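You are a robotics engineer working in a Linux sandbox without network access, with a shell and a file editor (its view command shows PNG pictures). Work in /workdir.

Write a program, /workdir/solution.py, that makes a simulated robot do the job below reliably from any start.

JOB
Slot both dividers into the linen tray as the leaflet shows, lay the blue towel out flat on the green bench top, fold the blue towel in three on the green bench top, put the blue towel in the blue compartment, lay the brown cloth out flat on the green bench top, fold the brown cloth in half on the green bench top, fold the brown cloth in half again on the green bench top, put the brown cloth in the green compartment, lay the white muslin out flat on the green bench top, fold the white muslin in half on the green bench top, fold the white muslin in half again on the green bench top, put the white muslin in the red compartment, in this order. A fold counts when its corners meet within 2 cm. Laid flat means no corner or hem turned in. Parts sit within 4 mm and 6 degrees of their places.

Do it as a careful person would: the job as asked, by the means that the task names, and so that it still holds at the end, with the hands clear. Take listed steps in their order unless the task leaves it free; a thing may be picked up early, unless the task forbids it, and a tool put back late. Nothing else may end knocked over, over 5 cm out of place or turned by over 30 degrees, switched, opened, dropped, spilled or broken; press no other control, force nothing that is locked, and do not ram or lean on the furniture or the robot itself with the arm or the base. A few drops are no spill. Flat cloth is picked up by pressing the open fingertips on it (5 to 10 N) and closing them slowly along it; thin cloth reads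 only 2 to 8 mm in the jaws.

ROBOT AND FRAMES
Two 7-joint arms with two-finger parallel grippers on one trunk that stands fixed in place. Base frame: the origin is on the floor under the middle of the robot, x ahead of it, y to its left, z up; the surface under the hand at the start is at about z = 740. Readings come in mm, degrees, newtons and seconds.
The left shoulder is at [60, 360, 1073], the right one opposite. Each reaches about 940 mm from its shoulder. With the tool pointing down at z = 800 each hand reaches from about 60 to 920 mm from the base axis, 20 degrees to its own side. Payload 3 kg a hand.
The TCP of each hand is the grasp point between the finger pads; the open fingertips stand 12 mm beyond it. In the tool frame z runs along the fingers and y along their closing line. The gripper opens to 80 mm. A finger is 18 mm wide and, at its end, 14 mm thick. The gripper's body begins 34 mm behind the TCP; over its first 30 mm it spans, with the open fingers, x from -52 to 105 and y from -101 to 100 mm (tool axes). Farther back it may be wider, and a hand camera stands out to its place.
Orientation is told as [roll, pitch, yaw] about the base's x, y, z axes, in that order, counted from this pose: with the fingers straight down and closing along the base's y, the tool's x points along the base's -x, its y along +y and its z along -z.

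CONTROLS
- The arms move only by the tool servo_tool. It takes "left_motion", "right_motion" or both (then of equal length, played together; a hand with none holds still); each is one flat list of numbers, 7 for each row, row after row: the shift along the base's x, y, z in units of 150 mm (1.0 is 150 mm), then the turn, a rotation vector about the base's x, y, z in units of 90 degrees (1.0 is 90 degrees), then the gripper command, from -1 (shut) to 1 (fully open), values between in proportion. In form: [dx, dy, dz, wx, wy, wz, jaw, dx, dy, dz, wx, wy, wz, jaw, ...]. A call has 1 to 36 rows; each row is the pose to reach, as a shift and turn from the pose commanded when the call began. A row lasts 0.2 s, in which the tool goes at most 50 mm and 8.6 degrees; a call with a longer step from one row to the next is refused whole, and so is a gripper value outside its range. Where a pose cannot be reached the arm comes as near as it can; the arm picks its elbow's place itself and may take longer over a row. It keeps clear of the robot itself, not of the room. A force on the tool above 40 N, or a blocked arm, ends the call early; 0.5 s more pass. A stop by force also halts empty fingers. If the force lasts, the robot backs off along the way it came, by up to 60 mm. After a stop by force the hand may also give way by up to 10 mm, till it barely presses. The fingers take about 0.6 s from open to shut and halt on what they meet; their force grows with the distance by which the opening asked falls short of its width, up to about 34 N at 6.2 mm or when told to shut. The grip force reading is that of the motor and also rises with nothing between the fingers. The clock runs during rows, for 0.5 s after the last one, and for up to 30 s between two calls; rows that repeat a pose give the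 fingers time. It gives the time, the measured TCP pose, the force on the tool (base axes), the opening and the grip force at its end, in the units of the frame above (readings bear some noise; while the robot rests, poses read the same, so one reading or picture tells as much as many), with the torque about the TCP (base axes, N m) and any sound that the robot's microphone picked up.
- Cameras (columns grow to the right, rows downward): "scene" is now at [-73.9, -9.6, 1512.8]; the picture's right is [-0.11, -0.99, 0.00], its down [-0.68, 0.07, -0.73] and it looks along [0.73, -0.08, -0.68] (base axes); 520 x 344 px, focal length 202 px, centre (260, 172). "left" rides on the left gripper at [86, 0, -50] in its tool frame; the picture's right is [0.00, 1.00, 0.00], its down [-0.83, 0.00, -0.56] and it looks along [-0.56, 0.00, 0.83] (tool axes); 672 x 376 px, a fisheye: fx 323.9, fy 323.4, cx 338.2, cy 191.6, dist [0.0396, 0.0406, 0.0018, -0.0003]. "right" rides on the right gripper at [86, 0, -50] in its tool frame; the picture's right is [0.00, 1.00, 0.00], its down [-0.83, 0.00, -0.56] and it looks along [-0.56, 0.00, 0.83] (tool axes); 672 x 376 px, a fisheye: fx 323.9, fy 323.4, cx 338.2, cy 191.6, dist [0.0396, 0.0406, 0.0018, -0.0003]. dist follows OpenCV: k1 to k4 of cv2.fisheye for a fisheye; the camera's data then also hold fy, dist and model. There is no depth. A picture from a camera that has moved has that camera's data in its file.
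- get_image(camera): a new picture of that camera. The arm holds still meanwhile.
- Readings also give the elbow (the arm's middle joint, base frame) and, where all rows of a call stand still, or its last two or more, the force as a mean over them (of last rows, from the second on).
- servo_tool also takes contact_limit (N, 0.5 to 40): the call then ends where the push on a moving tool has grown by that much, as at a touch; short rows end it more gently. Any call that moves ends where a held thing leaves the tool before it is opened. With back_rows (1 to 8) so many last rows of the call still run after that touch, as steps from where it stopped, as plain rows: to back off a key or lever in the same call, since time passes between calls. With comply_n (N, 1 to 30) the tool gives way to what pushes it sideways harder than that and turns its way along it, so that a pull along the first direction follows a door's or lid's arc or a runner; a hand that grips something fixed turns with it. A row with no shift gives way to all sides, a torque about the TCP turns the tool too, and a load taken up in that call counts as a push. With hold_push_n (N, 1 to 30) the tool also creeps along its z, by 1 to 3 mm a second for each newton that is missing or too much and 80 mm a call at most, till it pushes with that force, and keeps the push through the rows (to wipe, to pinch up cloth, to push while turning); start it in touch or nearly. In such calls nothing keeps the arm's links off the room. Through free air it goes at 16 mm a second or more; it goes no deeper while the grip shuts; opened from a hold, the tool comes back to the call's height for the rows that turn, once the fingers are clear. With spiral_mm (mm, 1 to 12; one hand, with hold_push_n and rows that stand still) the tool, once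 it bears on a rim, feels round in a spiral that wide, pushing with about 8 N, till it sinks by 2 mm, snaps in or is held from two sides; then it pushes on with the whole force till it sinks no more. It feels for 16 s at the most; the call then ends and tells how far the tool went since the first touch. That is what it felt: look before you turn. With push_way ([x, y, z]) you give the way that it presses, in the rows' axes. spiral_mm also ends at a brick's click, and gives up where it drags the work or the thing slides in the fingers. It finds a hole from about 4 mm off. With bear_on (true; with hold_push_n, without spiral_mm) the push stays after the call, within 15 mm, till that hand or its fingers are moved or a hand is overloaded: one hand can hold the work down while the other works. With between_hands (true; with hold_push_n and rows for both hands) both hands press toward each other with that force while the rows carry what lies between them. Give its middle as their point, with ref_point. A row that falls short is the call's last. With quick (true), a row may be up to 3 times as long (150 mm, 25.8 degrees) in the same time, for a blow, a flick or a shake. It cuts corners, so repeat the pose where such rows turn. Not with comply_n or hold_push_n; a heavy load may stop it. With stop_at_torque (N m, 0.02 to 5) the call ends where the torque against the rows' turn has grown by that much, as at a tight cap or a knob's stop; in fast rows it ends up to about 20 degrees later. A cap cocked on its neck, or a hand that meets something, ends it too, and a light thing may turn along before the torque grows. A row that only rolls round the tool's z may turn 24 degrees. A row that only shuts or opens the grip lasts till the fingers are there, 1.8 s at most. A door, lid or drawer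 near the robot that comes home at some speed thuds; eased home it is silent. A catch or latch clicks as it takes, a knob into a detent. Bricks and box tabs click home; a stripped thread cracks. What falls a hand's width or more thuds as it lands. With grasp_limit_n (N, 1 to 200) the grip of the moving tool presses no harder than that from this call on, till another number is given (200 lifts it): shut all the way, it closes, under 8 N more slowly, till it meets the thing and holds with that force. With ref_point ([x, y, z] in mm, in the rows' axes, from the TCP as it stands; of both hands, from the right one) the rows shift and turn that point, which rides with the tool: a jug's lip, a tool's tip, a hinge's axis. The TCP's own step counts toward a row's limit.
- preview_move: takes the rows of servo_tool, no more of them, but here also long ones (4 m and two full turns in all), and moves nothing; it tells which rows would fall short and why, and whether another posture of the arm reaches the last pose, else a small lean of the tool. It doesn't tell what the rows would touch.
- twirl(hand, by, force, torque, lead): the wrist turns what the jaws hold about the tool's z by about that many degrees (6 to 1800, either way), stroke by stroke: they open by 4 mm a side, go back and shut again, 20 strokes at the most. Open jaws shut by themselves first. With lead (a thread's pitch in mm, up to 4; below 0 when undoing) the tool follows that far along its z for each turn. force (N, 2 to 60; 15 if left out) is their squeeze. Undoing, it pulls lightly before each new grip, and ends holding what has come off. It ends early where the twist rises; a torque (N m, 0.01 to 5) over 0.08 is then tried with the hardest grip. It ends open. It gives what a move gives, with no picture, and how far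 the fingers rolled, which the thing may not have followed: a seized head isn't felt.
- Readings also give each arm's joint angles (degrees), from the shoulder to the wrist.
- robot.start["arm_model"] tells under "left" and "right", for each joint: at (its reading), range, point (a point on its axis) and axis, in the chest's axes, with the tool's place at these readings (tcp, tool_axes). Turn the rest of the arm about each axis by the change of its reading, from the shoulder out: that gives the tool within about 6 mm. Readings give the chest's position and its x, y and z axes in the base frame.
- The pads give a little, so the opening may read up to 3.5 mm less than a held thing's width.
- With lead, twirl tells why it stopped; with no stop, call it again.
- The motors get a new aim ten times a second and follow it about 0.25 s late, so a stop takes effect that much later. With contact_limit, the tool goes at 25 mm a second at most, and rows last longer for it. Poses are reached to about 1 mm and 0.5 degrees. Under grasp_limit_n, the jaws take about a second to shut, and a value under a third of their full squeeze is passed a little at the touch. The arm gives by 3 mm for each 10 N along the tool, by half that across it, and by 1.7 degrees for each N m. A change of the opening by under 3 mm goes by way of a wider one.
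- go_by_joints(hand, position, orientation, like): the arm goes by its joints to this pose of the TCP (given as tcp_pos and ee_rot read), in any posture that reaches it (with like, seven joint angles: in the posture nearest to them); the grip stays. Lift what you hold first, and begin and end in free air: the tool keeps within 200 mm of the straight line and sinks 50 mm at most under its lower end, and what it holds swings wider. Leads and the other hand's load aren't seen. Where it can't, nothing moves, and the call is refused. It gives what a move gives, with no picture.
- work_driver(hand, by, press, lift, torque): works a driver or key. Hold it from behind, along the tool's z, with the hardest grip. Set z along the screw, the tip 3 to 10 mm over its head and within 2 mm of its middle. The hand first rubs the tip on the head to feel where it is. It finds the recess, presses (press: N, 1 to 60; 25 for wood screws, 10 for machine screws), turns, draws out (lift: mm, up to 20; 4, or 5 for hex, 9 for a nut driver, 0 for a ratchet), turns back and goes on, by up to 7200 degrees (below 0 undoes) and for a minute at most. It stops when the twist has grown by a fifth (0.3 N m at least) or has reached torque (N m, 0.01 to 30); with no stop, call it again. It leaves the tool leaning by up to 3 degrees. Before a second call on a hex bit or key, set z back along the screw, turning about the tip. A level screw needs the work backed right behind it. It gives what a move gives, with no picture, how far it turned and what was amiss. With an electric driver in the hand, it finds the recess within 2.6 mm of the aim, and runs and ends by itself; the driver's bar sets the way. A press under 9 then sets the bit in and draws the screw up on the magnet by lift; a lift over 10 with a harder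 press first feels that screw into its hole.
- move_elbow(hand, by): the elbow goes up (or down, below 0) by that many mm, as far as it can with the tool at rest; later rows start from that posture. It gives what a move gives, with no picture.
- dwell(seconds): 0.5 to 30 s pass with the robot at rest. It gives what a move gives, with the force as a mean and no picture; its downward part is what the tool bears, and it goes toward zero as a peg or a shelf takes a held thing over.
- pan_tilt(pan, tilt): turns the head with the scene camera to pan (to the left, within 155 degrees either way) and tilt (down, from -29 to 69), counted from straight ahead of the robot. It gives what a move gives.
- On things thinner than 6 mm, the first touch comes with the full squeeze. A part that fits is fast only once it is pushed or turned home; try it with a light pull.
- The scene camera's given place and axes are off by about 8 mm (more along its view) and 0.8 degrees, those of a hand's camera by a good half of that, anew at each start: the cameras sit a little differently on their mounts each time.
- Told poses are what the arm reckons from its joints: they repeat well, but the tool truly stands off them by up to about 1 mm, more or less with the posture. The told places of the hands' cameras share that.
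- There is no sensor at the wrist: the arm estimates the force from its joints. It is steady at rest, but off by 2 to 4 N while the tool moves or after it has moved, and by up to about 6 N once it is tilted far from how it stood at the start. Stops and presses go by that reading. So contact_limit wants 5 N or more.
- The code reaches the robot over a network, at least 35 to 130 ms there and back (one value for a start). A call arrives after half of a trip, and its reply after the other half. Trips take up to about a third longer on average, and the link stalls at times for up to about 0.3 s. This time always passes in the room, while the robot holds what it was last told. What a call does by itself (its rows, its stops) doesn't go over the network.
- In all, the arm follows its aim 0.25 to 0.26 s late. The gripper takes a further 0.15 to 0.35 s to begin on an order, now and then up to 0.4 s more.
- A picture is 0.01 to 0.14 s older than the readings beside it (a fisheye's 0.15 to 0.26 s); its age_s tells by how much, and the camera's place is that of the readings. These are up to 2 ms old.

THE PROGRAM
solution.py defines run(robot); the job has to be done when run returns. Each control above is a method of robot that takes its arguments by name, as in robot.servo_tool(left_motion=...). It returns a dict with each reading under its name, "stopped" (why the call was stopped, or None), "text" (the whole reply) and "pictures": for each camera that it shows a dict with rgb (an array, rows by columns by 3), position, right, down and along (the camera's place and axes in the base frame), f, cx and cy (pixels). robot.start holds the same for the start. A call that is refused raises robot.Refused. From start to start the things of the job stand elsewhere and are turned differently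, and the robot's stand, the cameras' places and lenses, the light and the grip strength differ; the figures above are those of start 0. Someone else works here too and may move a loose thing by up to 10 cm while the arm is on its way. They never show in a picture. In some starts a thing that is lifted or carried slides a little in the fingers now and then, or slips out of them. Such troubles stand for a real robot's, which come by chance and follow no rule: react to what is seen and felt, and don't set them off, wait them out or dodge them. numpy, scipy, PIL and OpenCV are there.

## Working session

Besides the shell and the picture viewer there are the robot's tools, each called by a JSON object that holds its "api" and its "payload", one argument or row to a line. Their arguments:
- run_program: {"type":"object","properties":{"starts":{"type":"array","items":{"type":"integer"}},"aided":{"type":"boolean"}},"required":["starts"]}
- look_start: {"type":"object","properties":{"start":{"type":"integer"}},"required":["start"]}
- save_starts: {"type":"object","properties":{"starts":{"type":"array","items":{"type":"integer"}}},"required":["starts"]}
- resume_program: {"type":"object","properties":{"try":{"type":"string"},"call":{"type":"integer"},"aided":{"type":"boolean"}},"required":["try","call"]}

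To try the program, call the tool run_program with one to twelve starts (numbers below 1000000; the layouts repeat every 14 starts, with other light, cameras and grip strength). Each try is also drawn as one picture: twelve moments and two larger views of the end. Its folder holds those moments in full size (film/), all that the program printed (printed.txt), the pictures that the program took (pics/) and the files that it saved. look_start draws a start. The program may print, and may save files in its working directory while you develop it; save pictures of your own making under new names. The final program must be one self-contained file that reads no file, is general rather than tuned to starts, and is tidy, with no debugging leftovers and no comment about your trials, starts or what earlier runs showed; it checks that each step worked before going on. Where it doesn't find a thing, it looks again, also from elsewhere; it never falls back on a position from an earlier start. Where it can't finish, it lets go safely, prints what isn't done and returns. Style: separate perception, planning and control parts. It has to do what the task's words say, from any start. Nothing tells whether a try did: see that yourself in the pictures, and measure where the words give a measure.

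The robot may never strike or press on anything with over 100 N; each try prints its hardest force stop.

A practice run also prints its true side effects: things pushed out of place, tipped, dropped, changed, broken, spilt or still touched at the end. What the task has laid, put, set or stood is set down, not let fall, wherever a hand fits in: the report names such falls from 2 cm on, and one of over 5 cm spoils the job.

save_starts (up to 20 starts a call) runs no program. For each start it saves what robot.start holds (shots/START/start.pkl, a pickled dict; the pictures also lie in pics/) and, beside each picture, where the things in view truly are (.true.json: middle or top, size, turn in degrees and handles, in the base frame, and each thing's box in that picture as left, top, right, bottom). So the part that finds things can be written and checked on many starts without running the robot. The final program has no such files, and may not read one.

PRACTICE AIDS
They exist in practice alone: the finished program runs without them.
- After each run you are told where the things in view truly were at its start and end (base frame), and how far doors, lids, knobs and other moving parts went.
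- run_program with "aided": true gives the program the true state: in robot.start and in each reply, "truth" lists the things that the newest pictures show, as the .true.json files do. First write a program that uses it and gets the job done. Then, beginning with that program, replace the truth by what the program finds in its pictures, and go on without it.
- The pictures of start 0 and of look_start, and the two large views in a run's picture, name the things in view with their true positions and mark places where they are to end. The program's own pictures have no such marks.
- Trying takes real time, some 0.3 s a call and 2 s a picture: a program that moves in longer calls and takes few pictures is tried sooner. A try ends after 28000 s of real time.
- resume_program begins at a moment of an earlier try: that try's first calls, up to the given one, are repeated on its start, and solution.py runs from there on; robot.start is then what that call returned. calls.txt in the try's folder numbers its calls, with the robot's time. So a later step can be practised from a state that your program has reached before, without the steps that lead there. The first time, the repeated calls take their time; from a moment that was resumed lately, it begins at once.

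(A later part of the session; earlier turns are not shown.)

{"api": "run_program", "payload": {
  "starts": [0,1,2,3,4,5,6,7,8,9,10,11],
  "aided": true
}}

```text
start 0: the program ran to its end; ended at 473 s after 278 calls; force stops 0; side effects: none; picture: runs/023_start0/film.png
truly, at the start (base frame, mm): long divider middle [783.0, -336.0, 761.0], turned -92.0 degrees; short divider middle [917.0, -207.0, 761.0], turned 4.0 degrees; blue towel middle [682.0, -182.0, 758.0], its own corners [[754.0, -91.0, 752.0], [655.0, -137.0, 741.0], [665.0, -208.0, 794.0], [711.0, -249.0, 741.0]], 24% lying open; green bench top top [913.0, -195.0, 740.0], turned -90.0 degrees; blue compartment top [756.0, -666.0, 746.0], turned -90.0 degrees; brown cloth middle [751.0, 73.0, 757.0], its own corners [[823.0, 69.0, 741.0], [734.0, 164.0, 767.0], [641.0, 83.0, 741.0], [829.0, -28.0, 741.0]], 35% lying open; green compartment top [847.0, -483.0, 746.0], turned -90.0 degrees; white muslin middle [728.0, 319.0, 756.0], its own corners [[786.0, 326.0, 741.0], [716.0, 360.0, 741.0], [587.0, 330.0, 741.0], [787.0, 220.0, 741.0]], 38% lying open; red compartment top [664.0, -483.0, 746.0], turned -90.0 degrees; linen tray middle [756.0, -575.0, 760.0], turned -90.0 degrees; gift box left front ear middle [623.0, -359.0, 581.0], turned to -0.0 degrees (shut 90.0, open 0.0); gift box left side middle [623.0, -257.0, 581.0], turned to 0.0 degrees (shut 90.0, open 0.0)
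truly, at the end (base frame, mm): long divider middle [782.0, -576.0, 767.0], turned -90.0 degrees; short divider middle [781.0, -485.0, 767.0], turned 0.0 degrees; blue towel middle [687.0, -82.0, 749.0], its own corners [[775.0, -103.0, 748.0], [804.0, 107.0, 755.0], [768.0, -112.0, 741.0], [520.0, -156.0, 729.0]], 55% lying open; green bench top top [913.0, -195.0, 740.0], turned -90.0 degrees; blue compartment top [782.0, -667.0, 746.0], turned -90.0 degrees; brown cloth middle [891.0, 292.0, 759.0], its own corners [[918.0, 277.0, 749.0], [870.0, 258.0, 740.0], [783.0, 309.0, 741.0], [900.0, 226.0, 743.0]], 22% lying open; green compartment top [873.0, -484.0, 746.0], turned -90.0 degrees; white muslin middle [728.0, 319.0, 756.0], its own corners [[786.0, 326.0, 741.0], [716.0, 360.0, 741.0], [587.0, 330.0, 741.0], [787.0, 220.0, 741.0]], 38% lying open; red compartment top [690.0, -484.0, 746.0], turned -90.0 degrees; gift box left lid wing middle [634.0, -54.0, 581.0], turned to 0.0 degrees (shut 90.0, open 0.0); gift box left back ear middle [624.0, -155.0, 581.0], turned to 0.0 degrees (shut 90.0, open 0.0); gift box left side middle [623.0, -257.0, 581.0], turned to 0.0 degrees (shut 90.0, open 0.0); gift box left front ear middle [623.0, -359.0, 581.0], turned to -0.0 degrees (shut 90.0, open 0.0)
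truly, parts that move: gift box left front ear turns from 90 (shut) to 0 (open) degrees: -0 at the start, -0 to -0 on the way, -0 at the end; gift box left side turns from 90 (shut) to 0 (open) degrees: 0 at the start, 0 to 0 on the way, 0 at the end; gift box left back ear turns from 90 (shut) to 0 (open) degrees: 0 at the start, 0 to 0 on the way, 0 at the end; gift box left lid wing turns from 90 (shut) to 0 (open) degrees: 0 at the start, 0 to 0 on the way, 0 at the end

start 1: the program ran to its end; ended at 489 s after 269 calls; force stops 0; side effects: none; picture: runs/023_start1/film.png
truly, at the start (base frame, mm): long divider middle [767.0, -244.0, 761.0], turned -93.0 degrees; short divider middle [872.0, -72.0, 761.0], turned -10.0 degrees; blue towel middle [721.0, -78.0, 759.0], its own corners [[780.0, 25.0, 743.0], [694.0, -36.0, 741.0], [650.0, -92.0, 775.0], [830.0, -178.0, 741.0]], 29% lying open; blue compartment top [756.0, -566.0, 746.0], turned -90.0 degrees; brown cloth middle [740.0, 169.0, 757.0], its own corners [[821.0, 200.0, 741.0], [735.0, 267.0, 767.0], [635.0, 155.0, 741.0], [835.0, 87.0, 742.0]], 38% lying open; green compartment top [847.0, -383.0, 746.0], turned -90.0 degrees; white muslin middle [725.0, 428.0, 755.0], its own corners [[781.0, 446.0, 741.0], [722.0, 487.0, 752.0], [581.0, 422.0, 741.0], [795.0, 344.0, 741.0]], 37% lying open; red compartment top [664.0, -383.0, 746.0], turned -90.0 degrees; linen tray middle [756.0, -475.0, 760.0], turned -90.0 degrees; gift box left front ear middle [623.0, -259.0, 581.0], turned to -0.0 degrees (shut 90.0, open 0.0); gift box left lid wing middle [634.0, 46.0, 581.0], turned to 0.0 degrees (shut 90.0, open 0.0); gift box left side middle [623.0, -157.0, 581.0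], turned to 0.0 degrees (shut 90.0, open 0.0)
truly, at the end (base frame, mm): long divider middle [760.0, -477.0, 767.0], turned -90.0 degrees; short divider middle [759.0, -387.0, 767.0], turned 0.0 degrees; blue towel middle [674.0, 17.0, 744.0], its own corners [[851.0, 135.0, 755.0], [825.0, -138.0, 741.0], [667.0, -106.0, 746.0], [658.0, 56.0, 743.0]], 63% lying open; green bench top top [913.0, -95.0, 740.0], turned -90.0 degrees; blue compartment top [759.0, -568.0, 746.0], turned -90.0 degrees; brown cloth middle [877.0, 393.0, 757.0], its own corners [[898.0, 451.0, 741.0], [804.0, 375.0, 741.0], [808.0, 422.0, 754.0], [909.0, 346.0, 741.0]], 21% lying open; green compartment top [851.0, -385.0, 746.0], turned -90.0 degrees; white muslin middle [725.0, 428.0, 755.0], its own corners [[781.0, 446.0, 741.0], [722.0, 487.0, 752.0], [581.0, 422.0, 741.0], [795.0, 344.0, 741.0]], 37% lying open; red compartment top [668.0, -385.0, 746.0], turned -90.0 degrees; gift box left back ear middle [624.0, -55.0, 581.0], turned to 0.0 degrees (shut 90.0, open 0.0); gift box left side middle [623.0, -157.0, 581.0], turned to 0.0 degrees (shut 90.0, open 0.0); gift box left lid wing middle [634.0, 46.0, 581.0], turned to 0.0 degrees (shut 90.0, open 0.0); gift box left front ear middle [623.0, -259.0, 581.0], turned to -0.0 degrees (shut 90.0, open 0.0); linen tray middle [759.0, -477.0, 760.0], turned -90.0 degrees
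truly, parts that move: gift box left front ear turns from 90 (shut) to 0 (open) degrees: -0 at the start, -0 to -0 on the way, -0 at the end; gift box left lid wing turns from 90 (shut) to 0 (open) degrees: 0 at the start, 0 to 0 on the way, 0 at the end; gift box left side turns from 90 (shut) to 0 (open) degrees: 0 at the start, 0 to 0 on the way, 0 at the end; gift box left back ear turns from 90 (shut) to 0 (open) degrees: 0 at the start, 0 to 0 on the way, 0 at the end

start 2: the program ran to its end; ended at 359 s after 219 calls; force stops 0; side effects: blue towel on the floor; picture: runs/023_start2/film.png
truly, at the start (base frame, mm): long divider middle [787.0, -335.0, 761.0], turned -88.0 degrees; short divider middle [913.0, -191.0, 761.0], turned -23.0 degrees; blue towel middle [672.0, -175.0, 756.0], its own corners [[741.0, -86.0, 741.0], [646.0, -120.0, 741.0], [622.0, -197.0, 794.0], [769.0, -284.0, 741.0]], 28% lying open; green bench top top [913.0, -195.0, 740.0], turned -90.0 degrees; blue compartment top [756.0, -666.0, 746.0], turned -90.0 degrees; brown cloth middle [796.0, 91.0, 755.0], its own corners [[876.0, 143.0, 741.0], [755.0, 180.0, 768.0], [690.0, 69.0, 741.0], [893.0, -3.0, 742.0]], 38% lying open; green compartment top [847.0, -483.0, 746.0], turned -90.0 degrees; white muslin middle [714.0, 287.0, 755.0], its own corners [[792.0, 309.0, 741.0], [724.0, 347.0, 749.0], [572.0, 301.0, 741.0], [772.0, 172.0, 741.0]], 40% lying open; red compartment top [664.0, -483.0, 746.0], turned -90.0 degrees
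truly, at the end (base frame, mm): long divider middle [760.0, -577.0, 767.0], turned -90.0 degrees; short divider middle [760.0, -486.0, 767.0], turned 0.0 degrees; blue towel middle [521.0, -48.0, 10.0], its own corners [[607.0, 113.0, 6.0], [517.0, 169.0, 22.0], [434.0, -175.0, 2.0], [560.0, -281.0, 2.0]], 47% lying open; green bench top top [913.0, -195.0, 740.0], turned -90.0 degrees; blue compartment top [759.0, -668.0, 746.0], turned -90.0 degrees; brown cloth middle [899.0, 249.0, 759.0], its own corners [[974.0, 214.0, 741.0], [861.0, 327.0, 760.0], [886.0, 311.0, 749.0], [847.0, 259.0, 742.0]], 16% lying open; green compartment top [851.0, -485.0, 746.0], turned -90.0 degrees; white muslin middle [714.0, 287.0, 755.0], its own corners [[792.0, 309.0, 741.0], [724.0, 347.0, 749.0], [572.0, 301.0, 741.0], [773.0, 173.0, 741.0]], 40% lying open; red compartment top [668.0, -485.0, 746.0], turned -90.0 degrees; linen tray middle [759.0, -576.0, 760.0], turned -90.0 degrees
truly, parts that move: gift box left front ear turns from 90 (shut) to 0 (open) degrees: -0 at the start, -0 to -0 on the way, -0 at the end; gift box left side turns from 90 (shut) to 0 (open) degrees: 0 at the start, 0 to 0 on the way, 0 at the end; gift box left back ear turns from 90 (shut) to 0 (open) degrees: 0 at the start, 0 to 0 on the way, 0 at the end; gift box left lid wing turns from 90 (shut) to 0 (open) degrees: 0 at the start, 0 to 0 on the way, 0 at the end

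start 3: the program ran to its end; ended at 498 s after 270 calls; force stops 0; side effects: none; picture: runs/023_start3/film.png
truly, at the start (base frame, mm): long divider middle [763.0, -334.0, 761.0], turned -87.0 degrees; short divider middle [890.0, -216.0, 761.0], turned 27.0 degrees; blue towel middle [686.0, -165.0, 759.0], its own corners [[763.0, -83.0, 742.0], [663.0, -123.0, 741.0], [628.0, -143.0, 768.0], [775.0, -251.0, 741.0]], 24% lying open; green bench top top [913.0, -195.0, 740.0], turned -90.0 degrees; blue compartment top [756.0, -666.0, 746.0], turned -90.0 degrees; brown cloth middle [796.0, 91.0, 755.0], its own corners [[876.0, 143.0, 741.0], [755.0, 180.0, 768.0], [690.0, 69.0, 741.0], [893.0, -3.0, 742.0]], 38% lying open; green compartment top [847.0, -483.0, 746.0], turned -90.0 degrees; white muslin middle [714.0, 287.0, 755.0], its own corners [[792.0, 309.0, 741.0], [724.0, 347.0, 749.0], [572.0, 301.0, 741.0], [772.0, 172.0, 741.0]], 40% lying open; red compartment top [664.0, -483.0, 746.0], turned -90.0 degrees; linen tray middle [756.0, -575.0, 760.0], turned -90.0 degrees
truly, at the end (base frame, mm): long divider middle [762.0, -582.0, 767.0], turned -90.0 degrees; short divider middle [762.0, -491.0, 767.0], turned 0.0 degrees; blue towel middle [638.0, -74.0, 747.0], its own corners [[630.0, -232.0, 741.0], [819.0, -114.0, 749.0], [572.0, 149.0, 757.0], [689.0, -42.0, 751.0]], 51% lying open; green bench top top [913.0, -195.0, 740.0], turned -90.0 degrees; blue compartment top [761.0, -673.0, 746.0], turned -90.0 degrees; brown cloth middle [906.0, 257.0, 759.0], its own corners [[927.0, 330.0, 741.0], [882.0, 333.0, 752.0], [901.0, 289.0, 741.0], [956.0, 213.0, 742.0]], 21% lying open; green compartment top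 [853.0, -490.0, 746.0], turned -90.0 degrees; white muslin middle [714.0, 280.0, 754.0], its own corners [[793.0, 310.0, 741.0], [725.0, 347.0, 748.0], [565.0, 299.0, 741.0], [753.0, 138.0, 741.0]], 46% lying open; red compartment top [670.0, -490.0, 746.0], turned -90.0 degrees; gift box left side middle [623.0, -257.0, 581.0], turned to 0.0 degrees (shut 90.0, open 0.0); gift box left back ear middle [624.0, -155.0, 581.0], turned to 0.0 degrees (shut 90.0, open 0.0); gift box left front ear middle [623.0, -359.0, 581.0], turned to -0.0 degrees (shut 90.0, open 0.0); gift box left lid wing middle [634.0, -54.0, 581.0], turned to 0.0 degrees (shut 90.0, open 0.0); linen tray middle [761.0, -581.0, 760.0], turned -90.0 degrees
truly, parts that move: gift box left front ear turns from 90 (shut) to 0 (open) degrees: -0 at the start, -0 to -0 on the way, -0 at the end; gift box left side turns from 90 (shut) to 0 (open) degrees: 0 at the start, 0 to 0 on the way, 0 at the end; gift box left back ear turns from 90 (shut) to 0 (open) degrees: 0 at the start, 0 to 0 on the way, 0 at the end; gift box left lid wing turns from 90 (shut) to 0 (open) degrees: 0 at the start, 0 to 0 on the way, 0 at the end

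start 4: the program ran to its end; ended at 498 s after 260 calls; force stops 0; side effects: none; picture: runs/023_start4/film.png
truly, at the start (base frame, mm): long divider middle [781.0, -344.0, 761.0], turned -96.0 degrees; short divider middle [909.0, -158.0, 761.0], turned 16.0 degrees; blue towel middle [677.0, -174.0, 758.0], its own corners [[745.0, -74.0, 741.0], [649.0, -130.0, 741.0], [614.0, -191.0, 782.0], [779.0, -253.0, 741.0]], 27% lying open; green bench top top [913.0, -195.0, 740.0], turned -90.0 degrees; blue compartment top [756.0, -666.0, 746.0], turned -90.0 degrees; brown cloth middle [820.0, 72.0, 756.0], its own corners [[867.0, 102.0, 741.0], [813.0, 166.0, 772.0], [714.0, 77.0, 741.0], [894.0, -38.0, 742.0]], 35% lying open; green compartment top [847.0, -483.0, 746.0], turned -90.0 degrees; white muslin middle [707.0, 315.0, 755.0], its own corners [[767.0, 330.0, 741.0], [709.0, 364.0, 742.0], [562.0, 316.0, 741.0], [773.0, 213.0, 741.0]], 40% lying open; red compartment top [664.0, -483.0, 746.0], turned -90.0 degrees; linen tray middle [756.0, -575.0, 760.0], turned -90.0 degrees
truly, at the end (base frame, mm): long divider middle [760.0, -577.0, 767.0], turned -90.0 degrees; short divider middle [759.0, -486.0, 767.0], turned 0.0 degrees; blue towel middle [708.0, -40.0, 744.0], its own corners [[547.0, -215.0, 750.0], [617.0, 34.0, 741.0], [872.0, 146.0, 741.0], [838.0, -94.0, 741.0]], 80% lying open; green bench top top [913.0, -195.0, 740.0], turned -90.0 degrees; blue compartment top [761.0, -668.0, 746.0], turned -90.0 degrees; brown cloth middle [900.0, 288.0, 758.0], its own corners [[895.0, 411.0, 741.0], [881.0, 278.0, 740.0], [822.0, 296.0, 741.0], [937.0, 253.0, 741.0]], 24% lying open; green compartment top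 [851.0, -484.0, 746.0], turned -90.0 degrees; white muslin middle [707.0, 315.0, 755.0], its own corners [[767.0, 330.0, 741.0], [709.0, 364.0, 742.0], [562.0, 316.0, 741.0], [773.0, 213.0, 741.0]], 40% lying open; red compartment top [668.0, -485.0, 746.0], turned -90.0 degrees; gift box left back ear middle [624.0, -155.0, 581.0], turned to 0.0 degrees (shut 90.0, open 0.0); gift box left side middle [623.0, -257.0, 581.0], turned to 0.0 degrees (shut 90.0, open 0.0); gift box left lid wing middle [634.0, -54.0, 581.0], turned to 0.0 degrees (shut 90.0, open 0.0); gift box left front ear middle [623.0, -359.0, 581.0], turned to -0.0 degrees (shut 90.0, open 0.0); linen tray middle [760.0, -576.0, 760.0], turned -90.0 degrees
truly, parts that move: gift box left front ear turns from 90 (shut) to 0 (open) degrees: -0 at the start, -0 to -0 on the way, -0 at the end; gift box left side turns from 90 (shut) to 0 (open) degrees: 0 at the start, 0 to 0 on the way, 0 at the end; gift box left back ear turns from 90 (shut) to 0 (open) degrees: 0 at the start, 0 to 0 on the way, 0 at the end; gift box left lid wing turns from 90 (shut) to 0 (open) degrees: 0 at the start, 0 to 0 on the way, 0 at the end

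start 5: the program ran to its end; ended at 485 s after 275 calls; force stops 1, the hardest at 40 N; side effects: none; picture: runs/023_start5/film.png
truly, at the start (base frame, mm): long divider middle [745.0, -336.0, 761.0], turned -88.0 degrees; short divider middle [897.0, -150.0, 761.0], turned -10.0 degrees; blue towel middle [713.0, -184.0, 758.0], its own corners [[783.0, -79.0, 741.0], [674.0, -122.0, 741.0], [659.0, -182.0, 783.0], [770.0, -229.0, 741.0]], 26% lying open; green bench top top [913.0, -195.0, 740.0], turned -90.0 degrees; blue compartment top [756.0, -666.0, 746.0], turned -90.0 degrees; brown cloth middle [768.0, 59.0, 756.0], its own corners [[838.0, 99.0, 741.0], [757.0, 159.0, 766.0], [649.0, 34.0, 741.0], [869.0, -18.0, 742.0]], 36% lying open; green compartment top [847.0, -483.0, 746.0], turned -90.0 degrees; white muslin middle [714.0, 287.0, 755.0], its own corners [[792.0, 309.0, 741.0], [724.0, 347.0, 749.0], [572.0, 301.0, 741.0], [772.0, 172.0, 741.0]], 40% lying open; red compartment top [664.0, -483.0, 746.0], turned -90.0 degrees
truly, at the end (base frame, mm): long divider middle [762.0, -576.0, 767.0], turned -90.0 degrees; short divider middle [762.0, -484.0, 767.0], turned 0.0 degrees; blue towel middle [684.0, -69.0, 745.0], its own corners [[768.0, -212.0, 741.0], [669.0, 58.0, 741.0], [690.0, 99.0, 741.0], [853.0, -78.0, 752.0]], 56% lying open; green bench top top [913.0, -195.0, 740.0], turned -90.0 degrees; blue compartment top [762.0, -667.0, 746.0], turned -90.0 degrees; brown cloth middle [870.0, 297.0, 759.0], its own corners [[899.0, 270.0, 741.0], [829.0, 240.0, 743.0], [784.0, 295.0, 742.0], [928.0, 246.0, 741.0]], 19% lying open; green compartment top [852.0, -484.0, 746.0], turned -90.0 degrees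; white muslin middle [713.0, 281.0, 754.0], its own corners [[795.0, 310.0, 741.0], [725.0, 347.0, 748.0], [565.0, 298.0, 741.0], [758.0, 145.0, 741.0]], 44% lying open; red compartment top [669.0, -484.0, 746.0], turned -90.0 degrees; gift box left lid wing middle [634.0, -54.0, 581.0], turned to 0.0 degrees (shut 90.0, open 0.0); gift box left back ear middle [624.0, -155.0, 581.0], turned to 0.0 degrees (shut 90.0, open 0.0); gift box left side middle [623.0, -257.0, 581.0], turned to 0.0 degrees (shut 90.0, open 0.0); gift box left front ear middle [623.0, -359.0, 581.0], turned to -0.0 degrees (shut 90.0, open 0.0)
truly, parts that move: gift box left front ear turns from 90 (shut) to 0 (open) degrees: -0 at the start, -0 to -0 on the way, -0 at the end; gift box left side turns from 90 (shut) to 0 (open) degrees: 0 at the start, 0 to 0 on the way, 0 at the end; gift box left back ear turns from 90 (shut) to 0 (open) degrees: 0 at the start, 0 to 0 on the way, 0 at the end; gift box left lid wing turns from 90 (shut) to 0 (open) degrees: 0 at the start, 0 to 0 on the way, 0 at the end

start 6: the program ran to its end; ended at 404 s after 228 calls; force stops 0; side effects: none; picture: runs/023_start6/film.png
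truly, at the start (base frame, mm): long divider middle [764.0, -382.0, 761.0], turned -92.0 degrees; short divider middle [856.0, -245.0, 761.0], turned 2.0 degrees; blue towel middle [674.0, -221.0, 760.0], its own corners [[748.0, -128.0, 741.0], [649.0, -179.0, 741.0], [621.0, -246.0, 788.0], [773.0, -281.0, 741.0]], 25% lying open; green bench top top [913.0, -245.0, 740.0], turned -90.0 degrees; blue compartment top [756.0, -716.0, 746.0], turned -90.0 degrees; brown cloth middle [731.0, 2.0, 755.0], its own corners [[795.0, 43.0, 741.0], [662.0, 82.0, 762.0], [634.0, 1.0, 741.0], [830.0, -86.0, 741.0]], 36% lying open; green compartment top [847.0, -533.0, 746.0], turned -90.0 degrees; white muslin middle [729.0, 286.0, 755.0], its own corners [[780.0, 300.0, 741.0], [715.0, 338.0, 741.0], [590.0, 276.0, 741.0], [794.0, 214.0, 741.0]], 31% lying open; red compartment top [664.0, -533.0, 746.0], turned -90.0 degrees
truly, at the end (base frame, mm): long divider middle [761.0, -626.0, 767.0], turned -90.0 degrees; short divider middle [760.0, -535.0, 767.0], turned 0.0 degrees; blue towel middle [779.0, -709.0, 776.0], its own corners [[839.0, -721.0, 747.0], [776.0, -757.0, 747.0], [664.0, -702.0, 747.0], [842.0, -756.0, 748.0]], 15% lying open; green bench top top [913.0, -245.0, 740.0], turned -90.0 degrees; blue compartment top [760.0, -717.0, 746.0], turned -90.0 degrees; brown cloth middle [650.0, -70.0, 741.0], its own corners [[516.0, 58.0, 749.0], [780.0, 68.0, 741.0], [790.0, -196.0, 741.0], [521.0, -208.0, 740.0]], 96% lying open; green compartment top [852.0, -534.0, 746.0], turned -90.0 degrees; white muslin middle [729.0, 286.0, 755.0], its own corners [[780.0, 300.0, 741.0], [715.0, 338.0, 741.0], [590.0, 276.0, 741.0], [794.0, 214.0, 741.0]], 31%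 lying open; red compartment top [669.0, -534.0, 746.0], turned -90.0 degrees
truly, parts that move: gift box left front ear turns from 90 (shut) to 0 (open) degrees: -0 at the start, -0 to -0 on the way, -0 at the end; gift box left side turns from 90 (shut) to 0 (open) degrees: 0 at the start, 0 to 0 on the way, 0 at the end; gift box left back ear turns from 90 (shut) to 0 (open) degrees: 0 at the start, 0 to 0 on the way, 0 at the end; gift box left lid wing turns from 90 (shut) to 0 (open) degrees: 0 at the start, 0 to 0 on the way, 0 at the end

start 7: the program ran to its end; ended at 499 s after 278 calls; force stops 0; side effects: none; picture: runs/023_start7/film.png
truly, at the start (base frame, mm): long divider middle [721.0, -338.0, 761.0], turned -92.0 degrees; short divider middle [899.0, -173.0, 761.0], turned 18.0 degrees; blue towel middle [694.0, -177.0, 758.0], its own corners [[747.0, -75.0, 741.0], [673.0, -130.0, 741.0], [632.0, -197.0, 789.0], [798.0, -273.0, 741.0]], 28% lying open; green bench top top [913.0, -195.0, 740.0], turned -90.0 degrees; blue compartment top [756.0, -666.0, 746.0], turned -90.0 degrees; brown cloth middle [807.0, 51.0, 755.0], its own corners [[875.0, 88.0, 741.0], [774.0, 151.0, 767.0], [690.0, 49.0, 741.0], [888.0, -59.0, 742.0]], 38% lying open; green compartment top [847.0, -483.0, 746.0], turned -90.0 degrees; white muslin middle [721.0, 315.0, 758.0], its own corners [[797.0, 335.0, 741.0], [732.0, 373.0, 747.0], [614.0, 317.0, 741.0], [781.0, 210.0, 741.0]], 31% lying open; red compartment top [664.0, -483.0, 746.0], turned -90.0 degrees
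truly, at the end (base frame, mm): long divider middle [761.0, -582.0, 767.0], turned -90.0 degrees; short divider middle [761.0, -490.0, 767.0], turned 0.0 degrees; blue towel middle [777.0, -677.0, 772.0], its own corners [[830.0, -597.0, 747.0], [789.0, -664.0, 747.0], [632.0, -652.0, 747.0], [862.0, -709.0, 748.0]], 21% lying open; green bench top top [913.0, -195.0, 740.0], turned -90.0 degrees; blue compartment top [761.0, -672.0, 746.0], turned -90.0 degrees; brown cloth middle [670.0, -83.0, 743.0], its own corners [[786.0, -230.0, 745.0], [811.0, 32.0, 744.0], [588.0, 63.0, 741.0], [569.0, -192.0, 741.0]], 87% lying open; green compartment top [852.0, -489.0, 746.0], turned -90.0 degrees; white muslin middle [721.0, 315.0, 758.0], its own corners [[797.0, 335.0, 741.0], [732.0, 373.0, 747.0], [614.0, 317.0, 741.0], [781.0, 210.0, 741.0]], 31% lying open; red compartment top [669.0, -490.0, 746.0], turned -90.0 degrees; gift box left back ear middle [624.0, -155.0, 581.0], turned to 0.0 degrees (shut 90.0, open 0.0); gift box left side middle [623.0, -257.0, 581.0], turned to 0.0 degrees (shut 90.0, open 0.0); gift box left lid wing middle [634.0, -54.0, 581.0], turned to 0.0 degrees (shut 90.0, open 0.0); gift box left front ear middle [623.0, -359.0, 581.0], turned to -0.0 degrees (shut 90.0, open 0.0); linen tray middle [761.0, -581.0, 760.0], turned -90.0 degrees
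truly, parts that move: gift box left front ear turns from 90 (shut) to 0 (open) degrees: -0 at the start, -0 to -0 on the way, -0 at the end; gift box left side turns from 90 (shut) to 0 (open) degrees: 0 at the start, 0 to 0 on the way, 0 at the end; gift box left back ear turns from 90 (shut) to 0 (open) degrees: 0 at the start, 0 to 0 on the way, 0 at the end; gift box left lid wing turns from 90 (shut) to 0 (open) degrees: 0 at the start, 0 to 0 on the way, 0 at the end

start 8: the program ran to its end; ended at 477 s after 283 calls; force stops 0; side effects: none; picture: runs/023_start8/film.png
truly, at the start (base frame, mm): long divider middle [761.0, -332.0, 761.0], turned -88.0 degrees; short divider middle [917.0, -175.0, 761.0], turned 28.0 degrees; blue towel middle [694.0, -177.0, 758.0], its own corners [[747.0, -75.0, 741.0], [673.0, -130.0, 741.0], [632.0, -197.0, 789.0], [798.0, -273.0, 741.0]], 28% lying open; green bench top top [913.0, -195.0, 740.0], turned -90.0 degrees; blue compartment top [756.0, -666.0, 746.0], turned -90.0 degrees; brown cloth middle [776.0, 62.0, 757.0], its own corners [[840.0, 96.0, 741.0], [747.0, 164.0, 768.0], [677.0, 61.0, 745.0], [831.0, -22.0, 741.0]], 34% lying open; green compartment top [847.0, -483.0, 746.0], turned -90.0 degrees; white muslin middle [748.0, 314.0, 758.0], its own corners [[812.0, 323.0, 741.0], [754.0, 369.0, 742.0], [640.0, 316.0, 742.0], [814.0, 223.0, 741.0]], 30% lying open; red compartment top [664.0, -483.0, 746.0], turned -90.0 degrees
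truly, at the end (base frame, mm): long divider middle [764.0, -584.0, 767.0], turned -90.0 degrees; short divider middle [764.0, -493.0, 767.0], turned 0.0 degrees; blue towel middle [780.0, -667.0, 770.0], its own corners [[846.0, -688.0, 747.0], [760.0, -726.0, 747.0], [669.0, -662.0, 747.0], [861.0, -705.0, 747.0]], 15% lying open; green bench top top [913.0, -195.0, 740.0], turned -90.0 degrees; blue compartment top [763.0, -676.0, 746.0], turned -90.0 degrees; brown cloth middle [694.0, -32.0, 742.0], its own corners [[549.0, -149.0, 741.0], [591.0, 102.0, 766.0], [844.0, 89.0, 741.0], [814.0, -180.0, 743.0]], 96% lying open; green compartment top [854.0, -493.0, 746.0], turned -90.0 degrees; white muslin middle [748.0, 314.0, 758.0], its own corners [[812.0, 323.0, 741.0], [754.0, 369.0, 742.0], [640.0, 316.0, 742.0], [814.0, 223.0, 741.0]], 30% lying open; red compartment top [671.0, -492.0, 746.0], turned -90.0 degrees; gift box left lid wing middle [634.0, -54.0, 581.0], turned to 0.0 degrees (shut 90.0, open 0.0); gift box left back ear middle [624.0, -155.0, 581.0], turned to 0.0 degrees (shut 90.0, open 0.0); gift box left side middle [623.0, -257.0, 581.0], turned to 0.0 degrees (shut 90.0, open 0.0); gift box left front ear middle [623.0, -359.0, 581.0], turned to -0.0 degrees (shut 90.0, open 0.0)
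truly, parts that move: gift box left front ear turns from 90 (shut) to 0 (open) degrees: -0 at the start, -0 to -0 on the way, -0 at the end; gift box left side turns from 90 (shut) to 0 (open) degrees: 0 at the start, 0 to 0 on the way, 0 at the end; gift box left back ear turns from 90 (shut) to 0 (open) degrees: 0 at the start, 0 to 0 on the way, 0 at the end; gift box left lid wing turns from 90 (shut) to 0 (open) degrees: 0 at the start, 0 to 0 on the way, 0 at the end

start 9: the program ran to its end; ended at 508 s after 284 calls; force stops 0; side effects: none; picture: runs/023_start9/film.png
truly, at the start (base frame, mm): long divider middle [749.0, -235.0, 761.0], turned -92.0 degrees; short divider middle [856.0, -101.0, 761.0], turned -23.0 degrees; blue towel middle [726.0, -78.0, 758.0], its own corners [[799.0, 28.0, 749.0], [699.0, -31.0, 741.0], [679.0, -116.0, 788.0], [784.0, -156.0, 741.0]], 29% lying open; green bench top top [913.0, -95.0, 740.0], turned -90.0 degrees; blue compartment top [756.0, -566.0, 746.0], turned -90.0 degrees; brown cloth middle [770.0, 180.0, 758.0], its own corners [[854.0, 245.0, 745.0], [758.0, 256.0, 773.0], [723.0, 196.0, 741.0], [852.0, 79.0, 741.0]], 31% lying open; green compartment top [847.0, -383.0, 746.0], turned -90.0 degrees; white muslin middle [719.0, 424.0, 755.0], its own corners [[772.0, 436.0, 741.0], [704.0, 466.0, 752.0], [572.0, 409.0, 744.0], [797.0, 357.0, 741.0]], 37% lying open; red compartment top [664.0, -383.0, 746.0], turned -90.0 degrees; linen tray middle [756.0, -475.0, 760.0], turned -90.0 degrees
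truly, at the end (base frame, mm): long divider middle [777.0, -475.0, 767.0], turned -90.0 degrees; short divider middle [776.0, -384.0, 767.0], turned 0.0 degrees; blue towel middle [790.0, -565.0, 770.0], its own corners [[858.0, -535.0, 747.0], [779.0, -547.0, 747.0], [743.0, -615.0, 787.0], [807.0, -623.0, 747.0]], 15% lying open; green bench top top [913.0, -95.0, 740.0], turned -90.0 degrees; blue compartment top [777.0, -566.0, 746.0], turned -90.0 degrees; brown cloth middle [888.0, 387.0, 759.0], its own corners [[925.0, 407.0, 745.0], [798.0, 366.0, 742.0], [841.0, 395.0, 766.0], [943.0, 358.0, 741.0]], 22% lying open; green compartment top [868.0, -383.0, 746.0], turned -90.0 degrees; white muslin middle [629.0, -18.0, 749.0], its own corners [[749.0, -153.0, 741.0], [537.0, -64.0, 741.0], [614.0, 109.0, 749.0], [580.0, -105.0, 757.0]], 41% lying open; red compartment top [685.0, -383.0, 746.0], turned -90.0 degrees; gift box left back ear middle [624.0, -55.0, 581.0], turned to 0.0 degrees (shut 90.0, open 0.0); gift box left lid wing middle [634.0, 46.0, 581.0], turned to 0.0 degrees (shut 90.0, open 0.0); gift box left side middle [623.0, -157.0, 581.0], turned to 0.0 degrees (shut 90.0, open 0.0); gift box left front ear middle [623.0, -259.0, 581.0], turned to -0.0 degrees (shut 90.0, open 0.0); linen tray middle [777.0, -475.0, 760.0], turned -90.0 degrees
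truly, parts that move: gift box left front ear turns from 90 (shut) to 0 (open) degrees: -0 at the start, -0 to -0 on the way, -0 at the end; gift box left side turns from 90 (shut) to 0 (open) degrees: 0 at the start, 0 to 0 on the way, 0 at the end; gift box left back ear turns from 90 (shut) to 0 (open) degrees: 0 at the start, 0 to 0 on the way, 0 at the end; gift box left lid wing turns from 90 (shut) to 0 (open) degrees: 0 at the start, 0 to 0 on the way, 0 at the end

start 10: the program ran to its end; ended at 477 s after 294 calls; force stops 0; side effects: none; picture: runs/023_start10/film.png
truly, at the start (base frame, mm): long divider middle [739.0, -344.0, 761.0], turned -87.0 degrees; short divider middle [907.0, -209.0, 761.0], turned 9.0 degrees; blue towel middle [645.0, -164.0, 758.0], its own corners [[707.0, -63.0, 742.0], [617.0, -109.0, 741.0], [588.0, -194.0, 785.0], [688.0, -234.0, 741.0]], 26% lying open; green bench top top [913.0, -195.0, 740.0], turned -90.0 degrees; blue compartment top [756.0, -666.0, 746.0], turned -90.0 degrees; brown cloth middle [732.0, 77.0, 756.0], its own corners [[802.0, 107.0, 741.0], [715.0, 141.0, 772.0], [626.0, 65.0, 741.0], [825.0, -15.0, 742.0]], 34% lying open; green compartment top [847.0, -483.0, 746.0], turned -90.0 degrees; white muslin middle [708.0, 318.0, 756.0], its own corners [[767.0, 334.0, 741.0], [712.0, 359.0, 741.0], [592.0, 333.0, 742.0], [772.0, 222.0, 741.0]], 33% lying open; red compartment top [664.0, -483.0, 746.0], turned -90.0 degrees
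truly, at the end (base frame, mm): long divider middle [760.0, -578.0, 767.0], turned -90.0 degrees; short divider middle [759.0, -488.0, 767.0], turned 0.0 degrees; blue towel middle [777.0, -659.0, 771.0], its own corners [[842.0, -647.0, 747.0], [755.0, -665.0, 747.0], [683.0, -695.0, 753.0], [805.0, -729.0, 756.0]], 17% lying open; green bench top top [913.0, -195.0, 740.0], turned -90.0 degrees; blue compartment top [760.0, -669.0, 746.0], turned -90.0 degrees; brown cloth middle [877.0, 275.0, 757.0], its own corners [[904.0, 272.0, 741.0], [833.0, 311.0, 774.0], [792.0, 213.0, 741.0], [928.0, 253.0, 743.0]], 24% lying open; green compartment top [852.0, -486.0, 746.0], turned -90.0 degrees; white muslin middle [650.0, -60.0, 741.0], its own corners [[519.0, -191.0, 753.0], [777.0, -185.0, 753.0], [786.0, 79.0, 744.0], [514.0, 68.0, 743.0]], 98% lying open; red compartment top [669.0, -486.0, 746.0], turned -90.0 degrees; gift box left lid wing middle [634.0, -54.0, 581.0], turned to 0.0 degrees (shut 90.0, open 0.0); gift box left back ear middle [624.0, -155.0, 581.0], turned to 0.0 degrees (shut 90.0, open 0.0); gift box left side middle [623.0, -257.0, 581.0], turned to 0.0 degrees (shut 90.0, open 0.0); gift box left front ear middle [623.0, -359.0, 581.0], turned to -0.0 degrees (shut 90.0, open 0.0)
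truly, parts that move: gift box left front ear turns from 90 (shut) to 0 (open) degrees: -0 at the start, -0 to -0 on the way, -0 at the end; gift box left side turns from 90 (shut) to 0 (open) degrees: 0 at the start, 0 to 0 on the way, 0 at the end; gift box left back ear turns from 90 (shut) to 0 (open) degrees: 0 at the start, 0 to 0 on the way, 0 at the end; gift box left lid wing turns from 90 (shut) to 0 (open) degrees: 0 at the start, 0 to 0 on the way, 0 at the end

start 11: the program ran to its end; ended at 487 s after 273 calls; force stops 1, the hardest at 40 N; side effects: none; picture: runs/023_start11/film.png
truly, at the start (base frame, mm): long divider middle [726.0, -336.0, 761.0], turned -88.0 degrees; short divider middle [876.0, -176.0, 761.0], turned 29.0 degrees; blue towel middle [744.0, -174.0, 757.0], its own corners [[817.0, -67.0, 741.0], [725.0, -119.0, 741.0], [573.0, -269.0, 741.0], [795.0, -251.0, 742.0]], 34% lying open; green bench top top [913.0, -195.0, 740.0], turned -90.0 degrees; blue compartment top [756.0, -666.0, 746.0], turned -90.0 degrees; brown cloth middle [764.0, 56.0, 755.0], its own corners [[844.0, 109.0, 741.0], [736.0, 132.0, 775.0], [661.0, 43.0, 746.0], [866.0, -31.0, 742.0]], 39% lying open; green compartment top [847.0, -483.0, 746.0], turned -90.0 degrees; white muslin middle [692.0, 319.0, 755.0], its own corners [[760.0, 345.0, 741.0], [692.0, 378.0, 749.0], [543.0, 315.0, 742.0], [753.0, 225.0, 741.0]], 39% lying open; red compartment top [664.0, -483.0, 746.0], turned -90.0 degrees; linen tray middle [756.0, -575.0, 760.0], turned -90.0 degrees; gift box left front ear middle [623.0, -359.0, 581.0], turned to -0.0 degrees (shut 90.0, open 0.0); gift box left side middle [623.0, -257.0, 581.0], turned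 to 0.0 degrees (shut 90.0, open 0.0)
truly, at the end (base frame, mm): long divider middle [760.0, -580.0, 767.0], turned -90.0 degrees; short divider middle [759.0, -489.0, 767.0], turned 0.0 degrees; blue towel middle [748.0, -667.0, 772.0], its own corners [[797.0, -702.0, 747.0], [701.0, -611.0, 747.0], [729.0, -649.0, 756.0], [802.0, -693.0, 747.0]], 14% lying open; green bench top top [913.0, -195.0, 740.0], turned -90.0 degrees; blue compartment top [759.0, -670.0, 746.0], turned -90.0 degrees; brown cloth middle [874.0, 283.0, 759.0], its own corners [[885.0, 353.0, 742.0], [772.0, 260.0, 744.0], [808.0, 332.0, 782.0], [939.0, 216.0, 741.0]], 21% lying open; green compartment top [851.0, -487.0, 746.0], turned -90.0 degrees; white muslin middle [640.0, -112.0, 751.0], its own corners [[580.0, 59.0, 742.0], [689.0, -94.0, 742.0], [714.0, -281.0, 744.0], [645.0, -110.0, 745.0]], 30% lying open; red compartment top [668.0, -488.0, 746.0], turned -90.0 degrees; gift box left side middle [623.0, -257.0, 581.0], turned to 0.0 degrees (shut 90.0, open 0.0); gift box left front ear middle [623.0, -359.0, 581.0], turned to -0.0 degrees (shut 90.0, open 0.0); gift box left back ear middle [624.0, -155.0, 581.0], turned to 0.0 degrees (shut 90.0, open 0.0); linen tray middle [759.0, -579.0, 760.0], turned -90.0 degrees; gift box left lid wing middle [634.0, -54.0, 581.0], turned to 0.0 degrees (shut 90.0, open 0.0); tray leaflet middle [1121.0, -317.0, 873.0], turned -88.0 degrees
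truly, parts that move: gift box left front ear turns from 90 (shut) to 0 (open) degrees: -0 at the start, -0 to -0 on the way, -0 at the end; gift box left side turns from 90 (shut) to 0 (open) degrees: 0 at the start, 0 to 0 on the way, 0 at the end; gift box left back ear turns from 90 (shut) to 0 (open) degrees: 0 at the start, 0 to 0 on the way, 0 at the end; gift box left lid wing turns from 90 (shut) to 0 (open) degrees: 0 at the start, 0 to 0 on the way, 0 at the end
```

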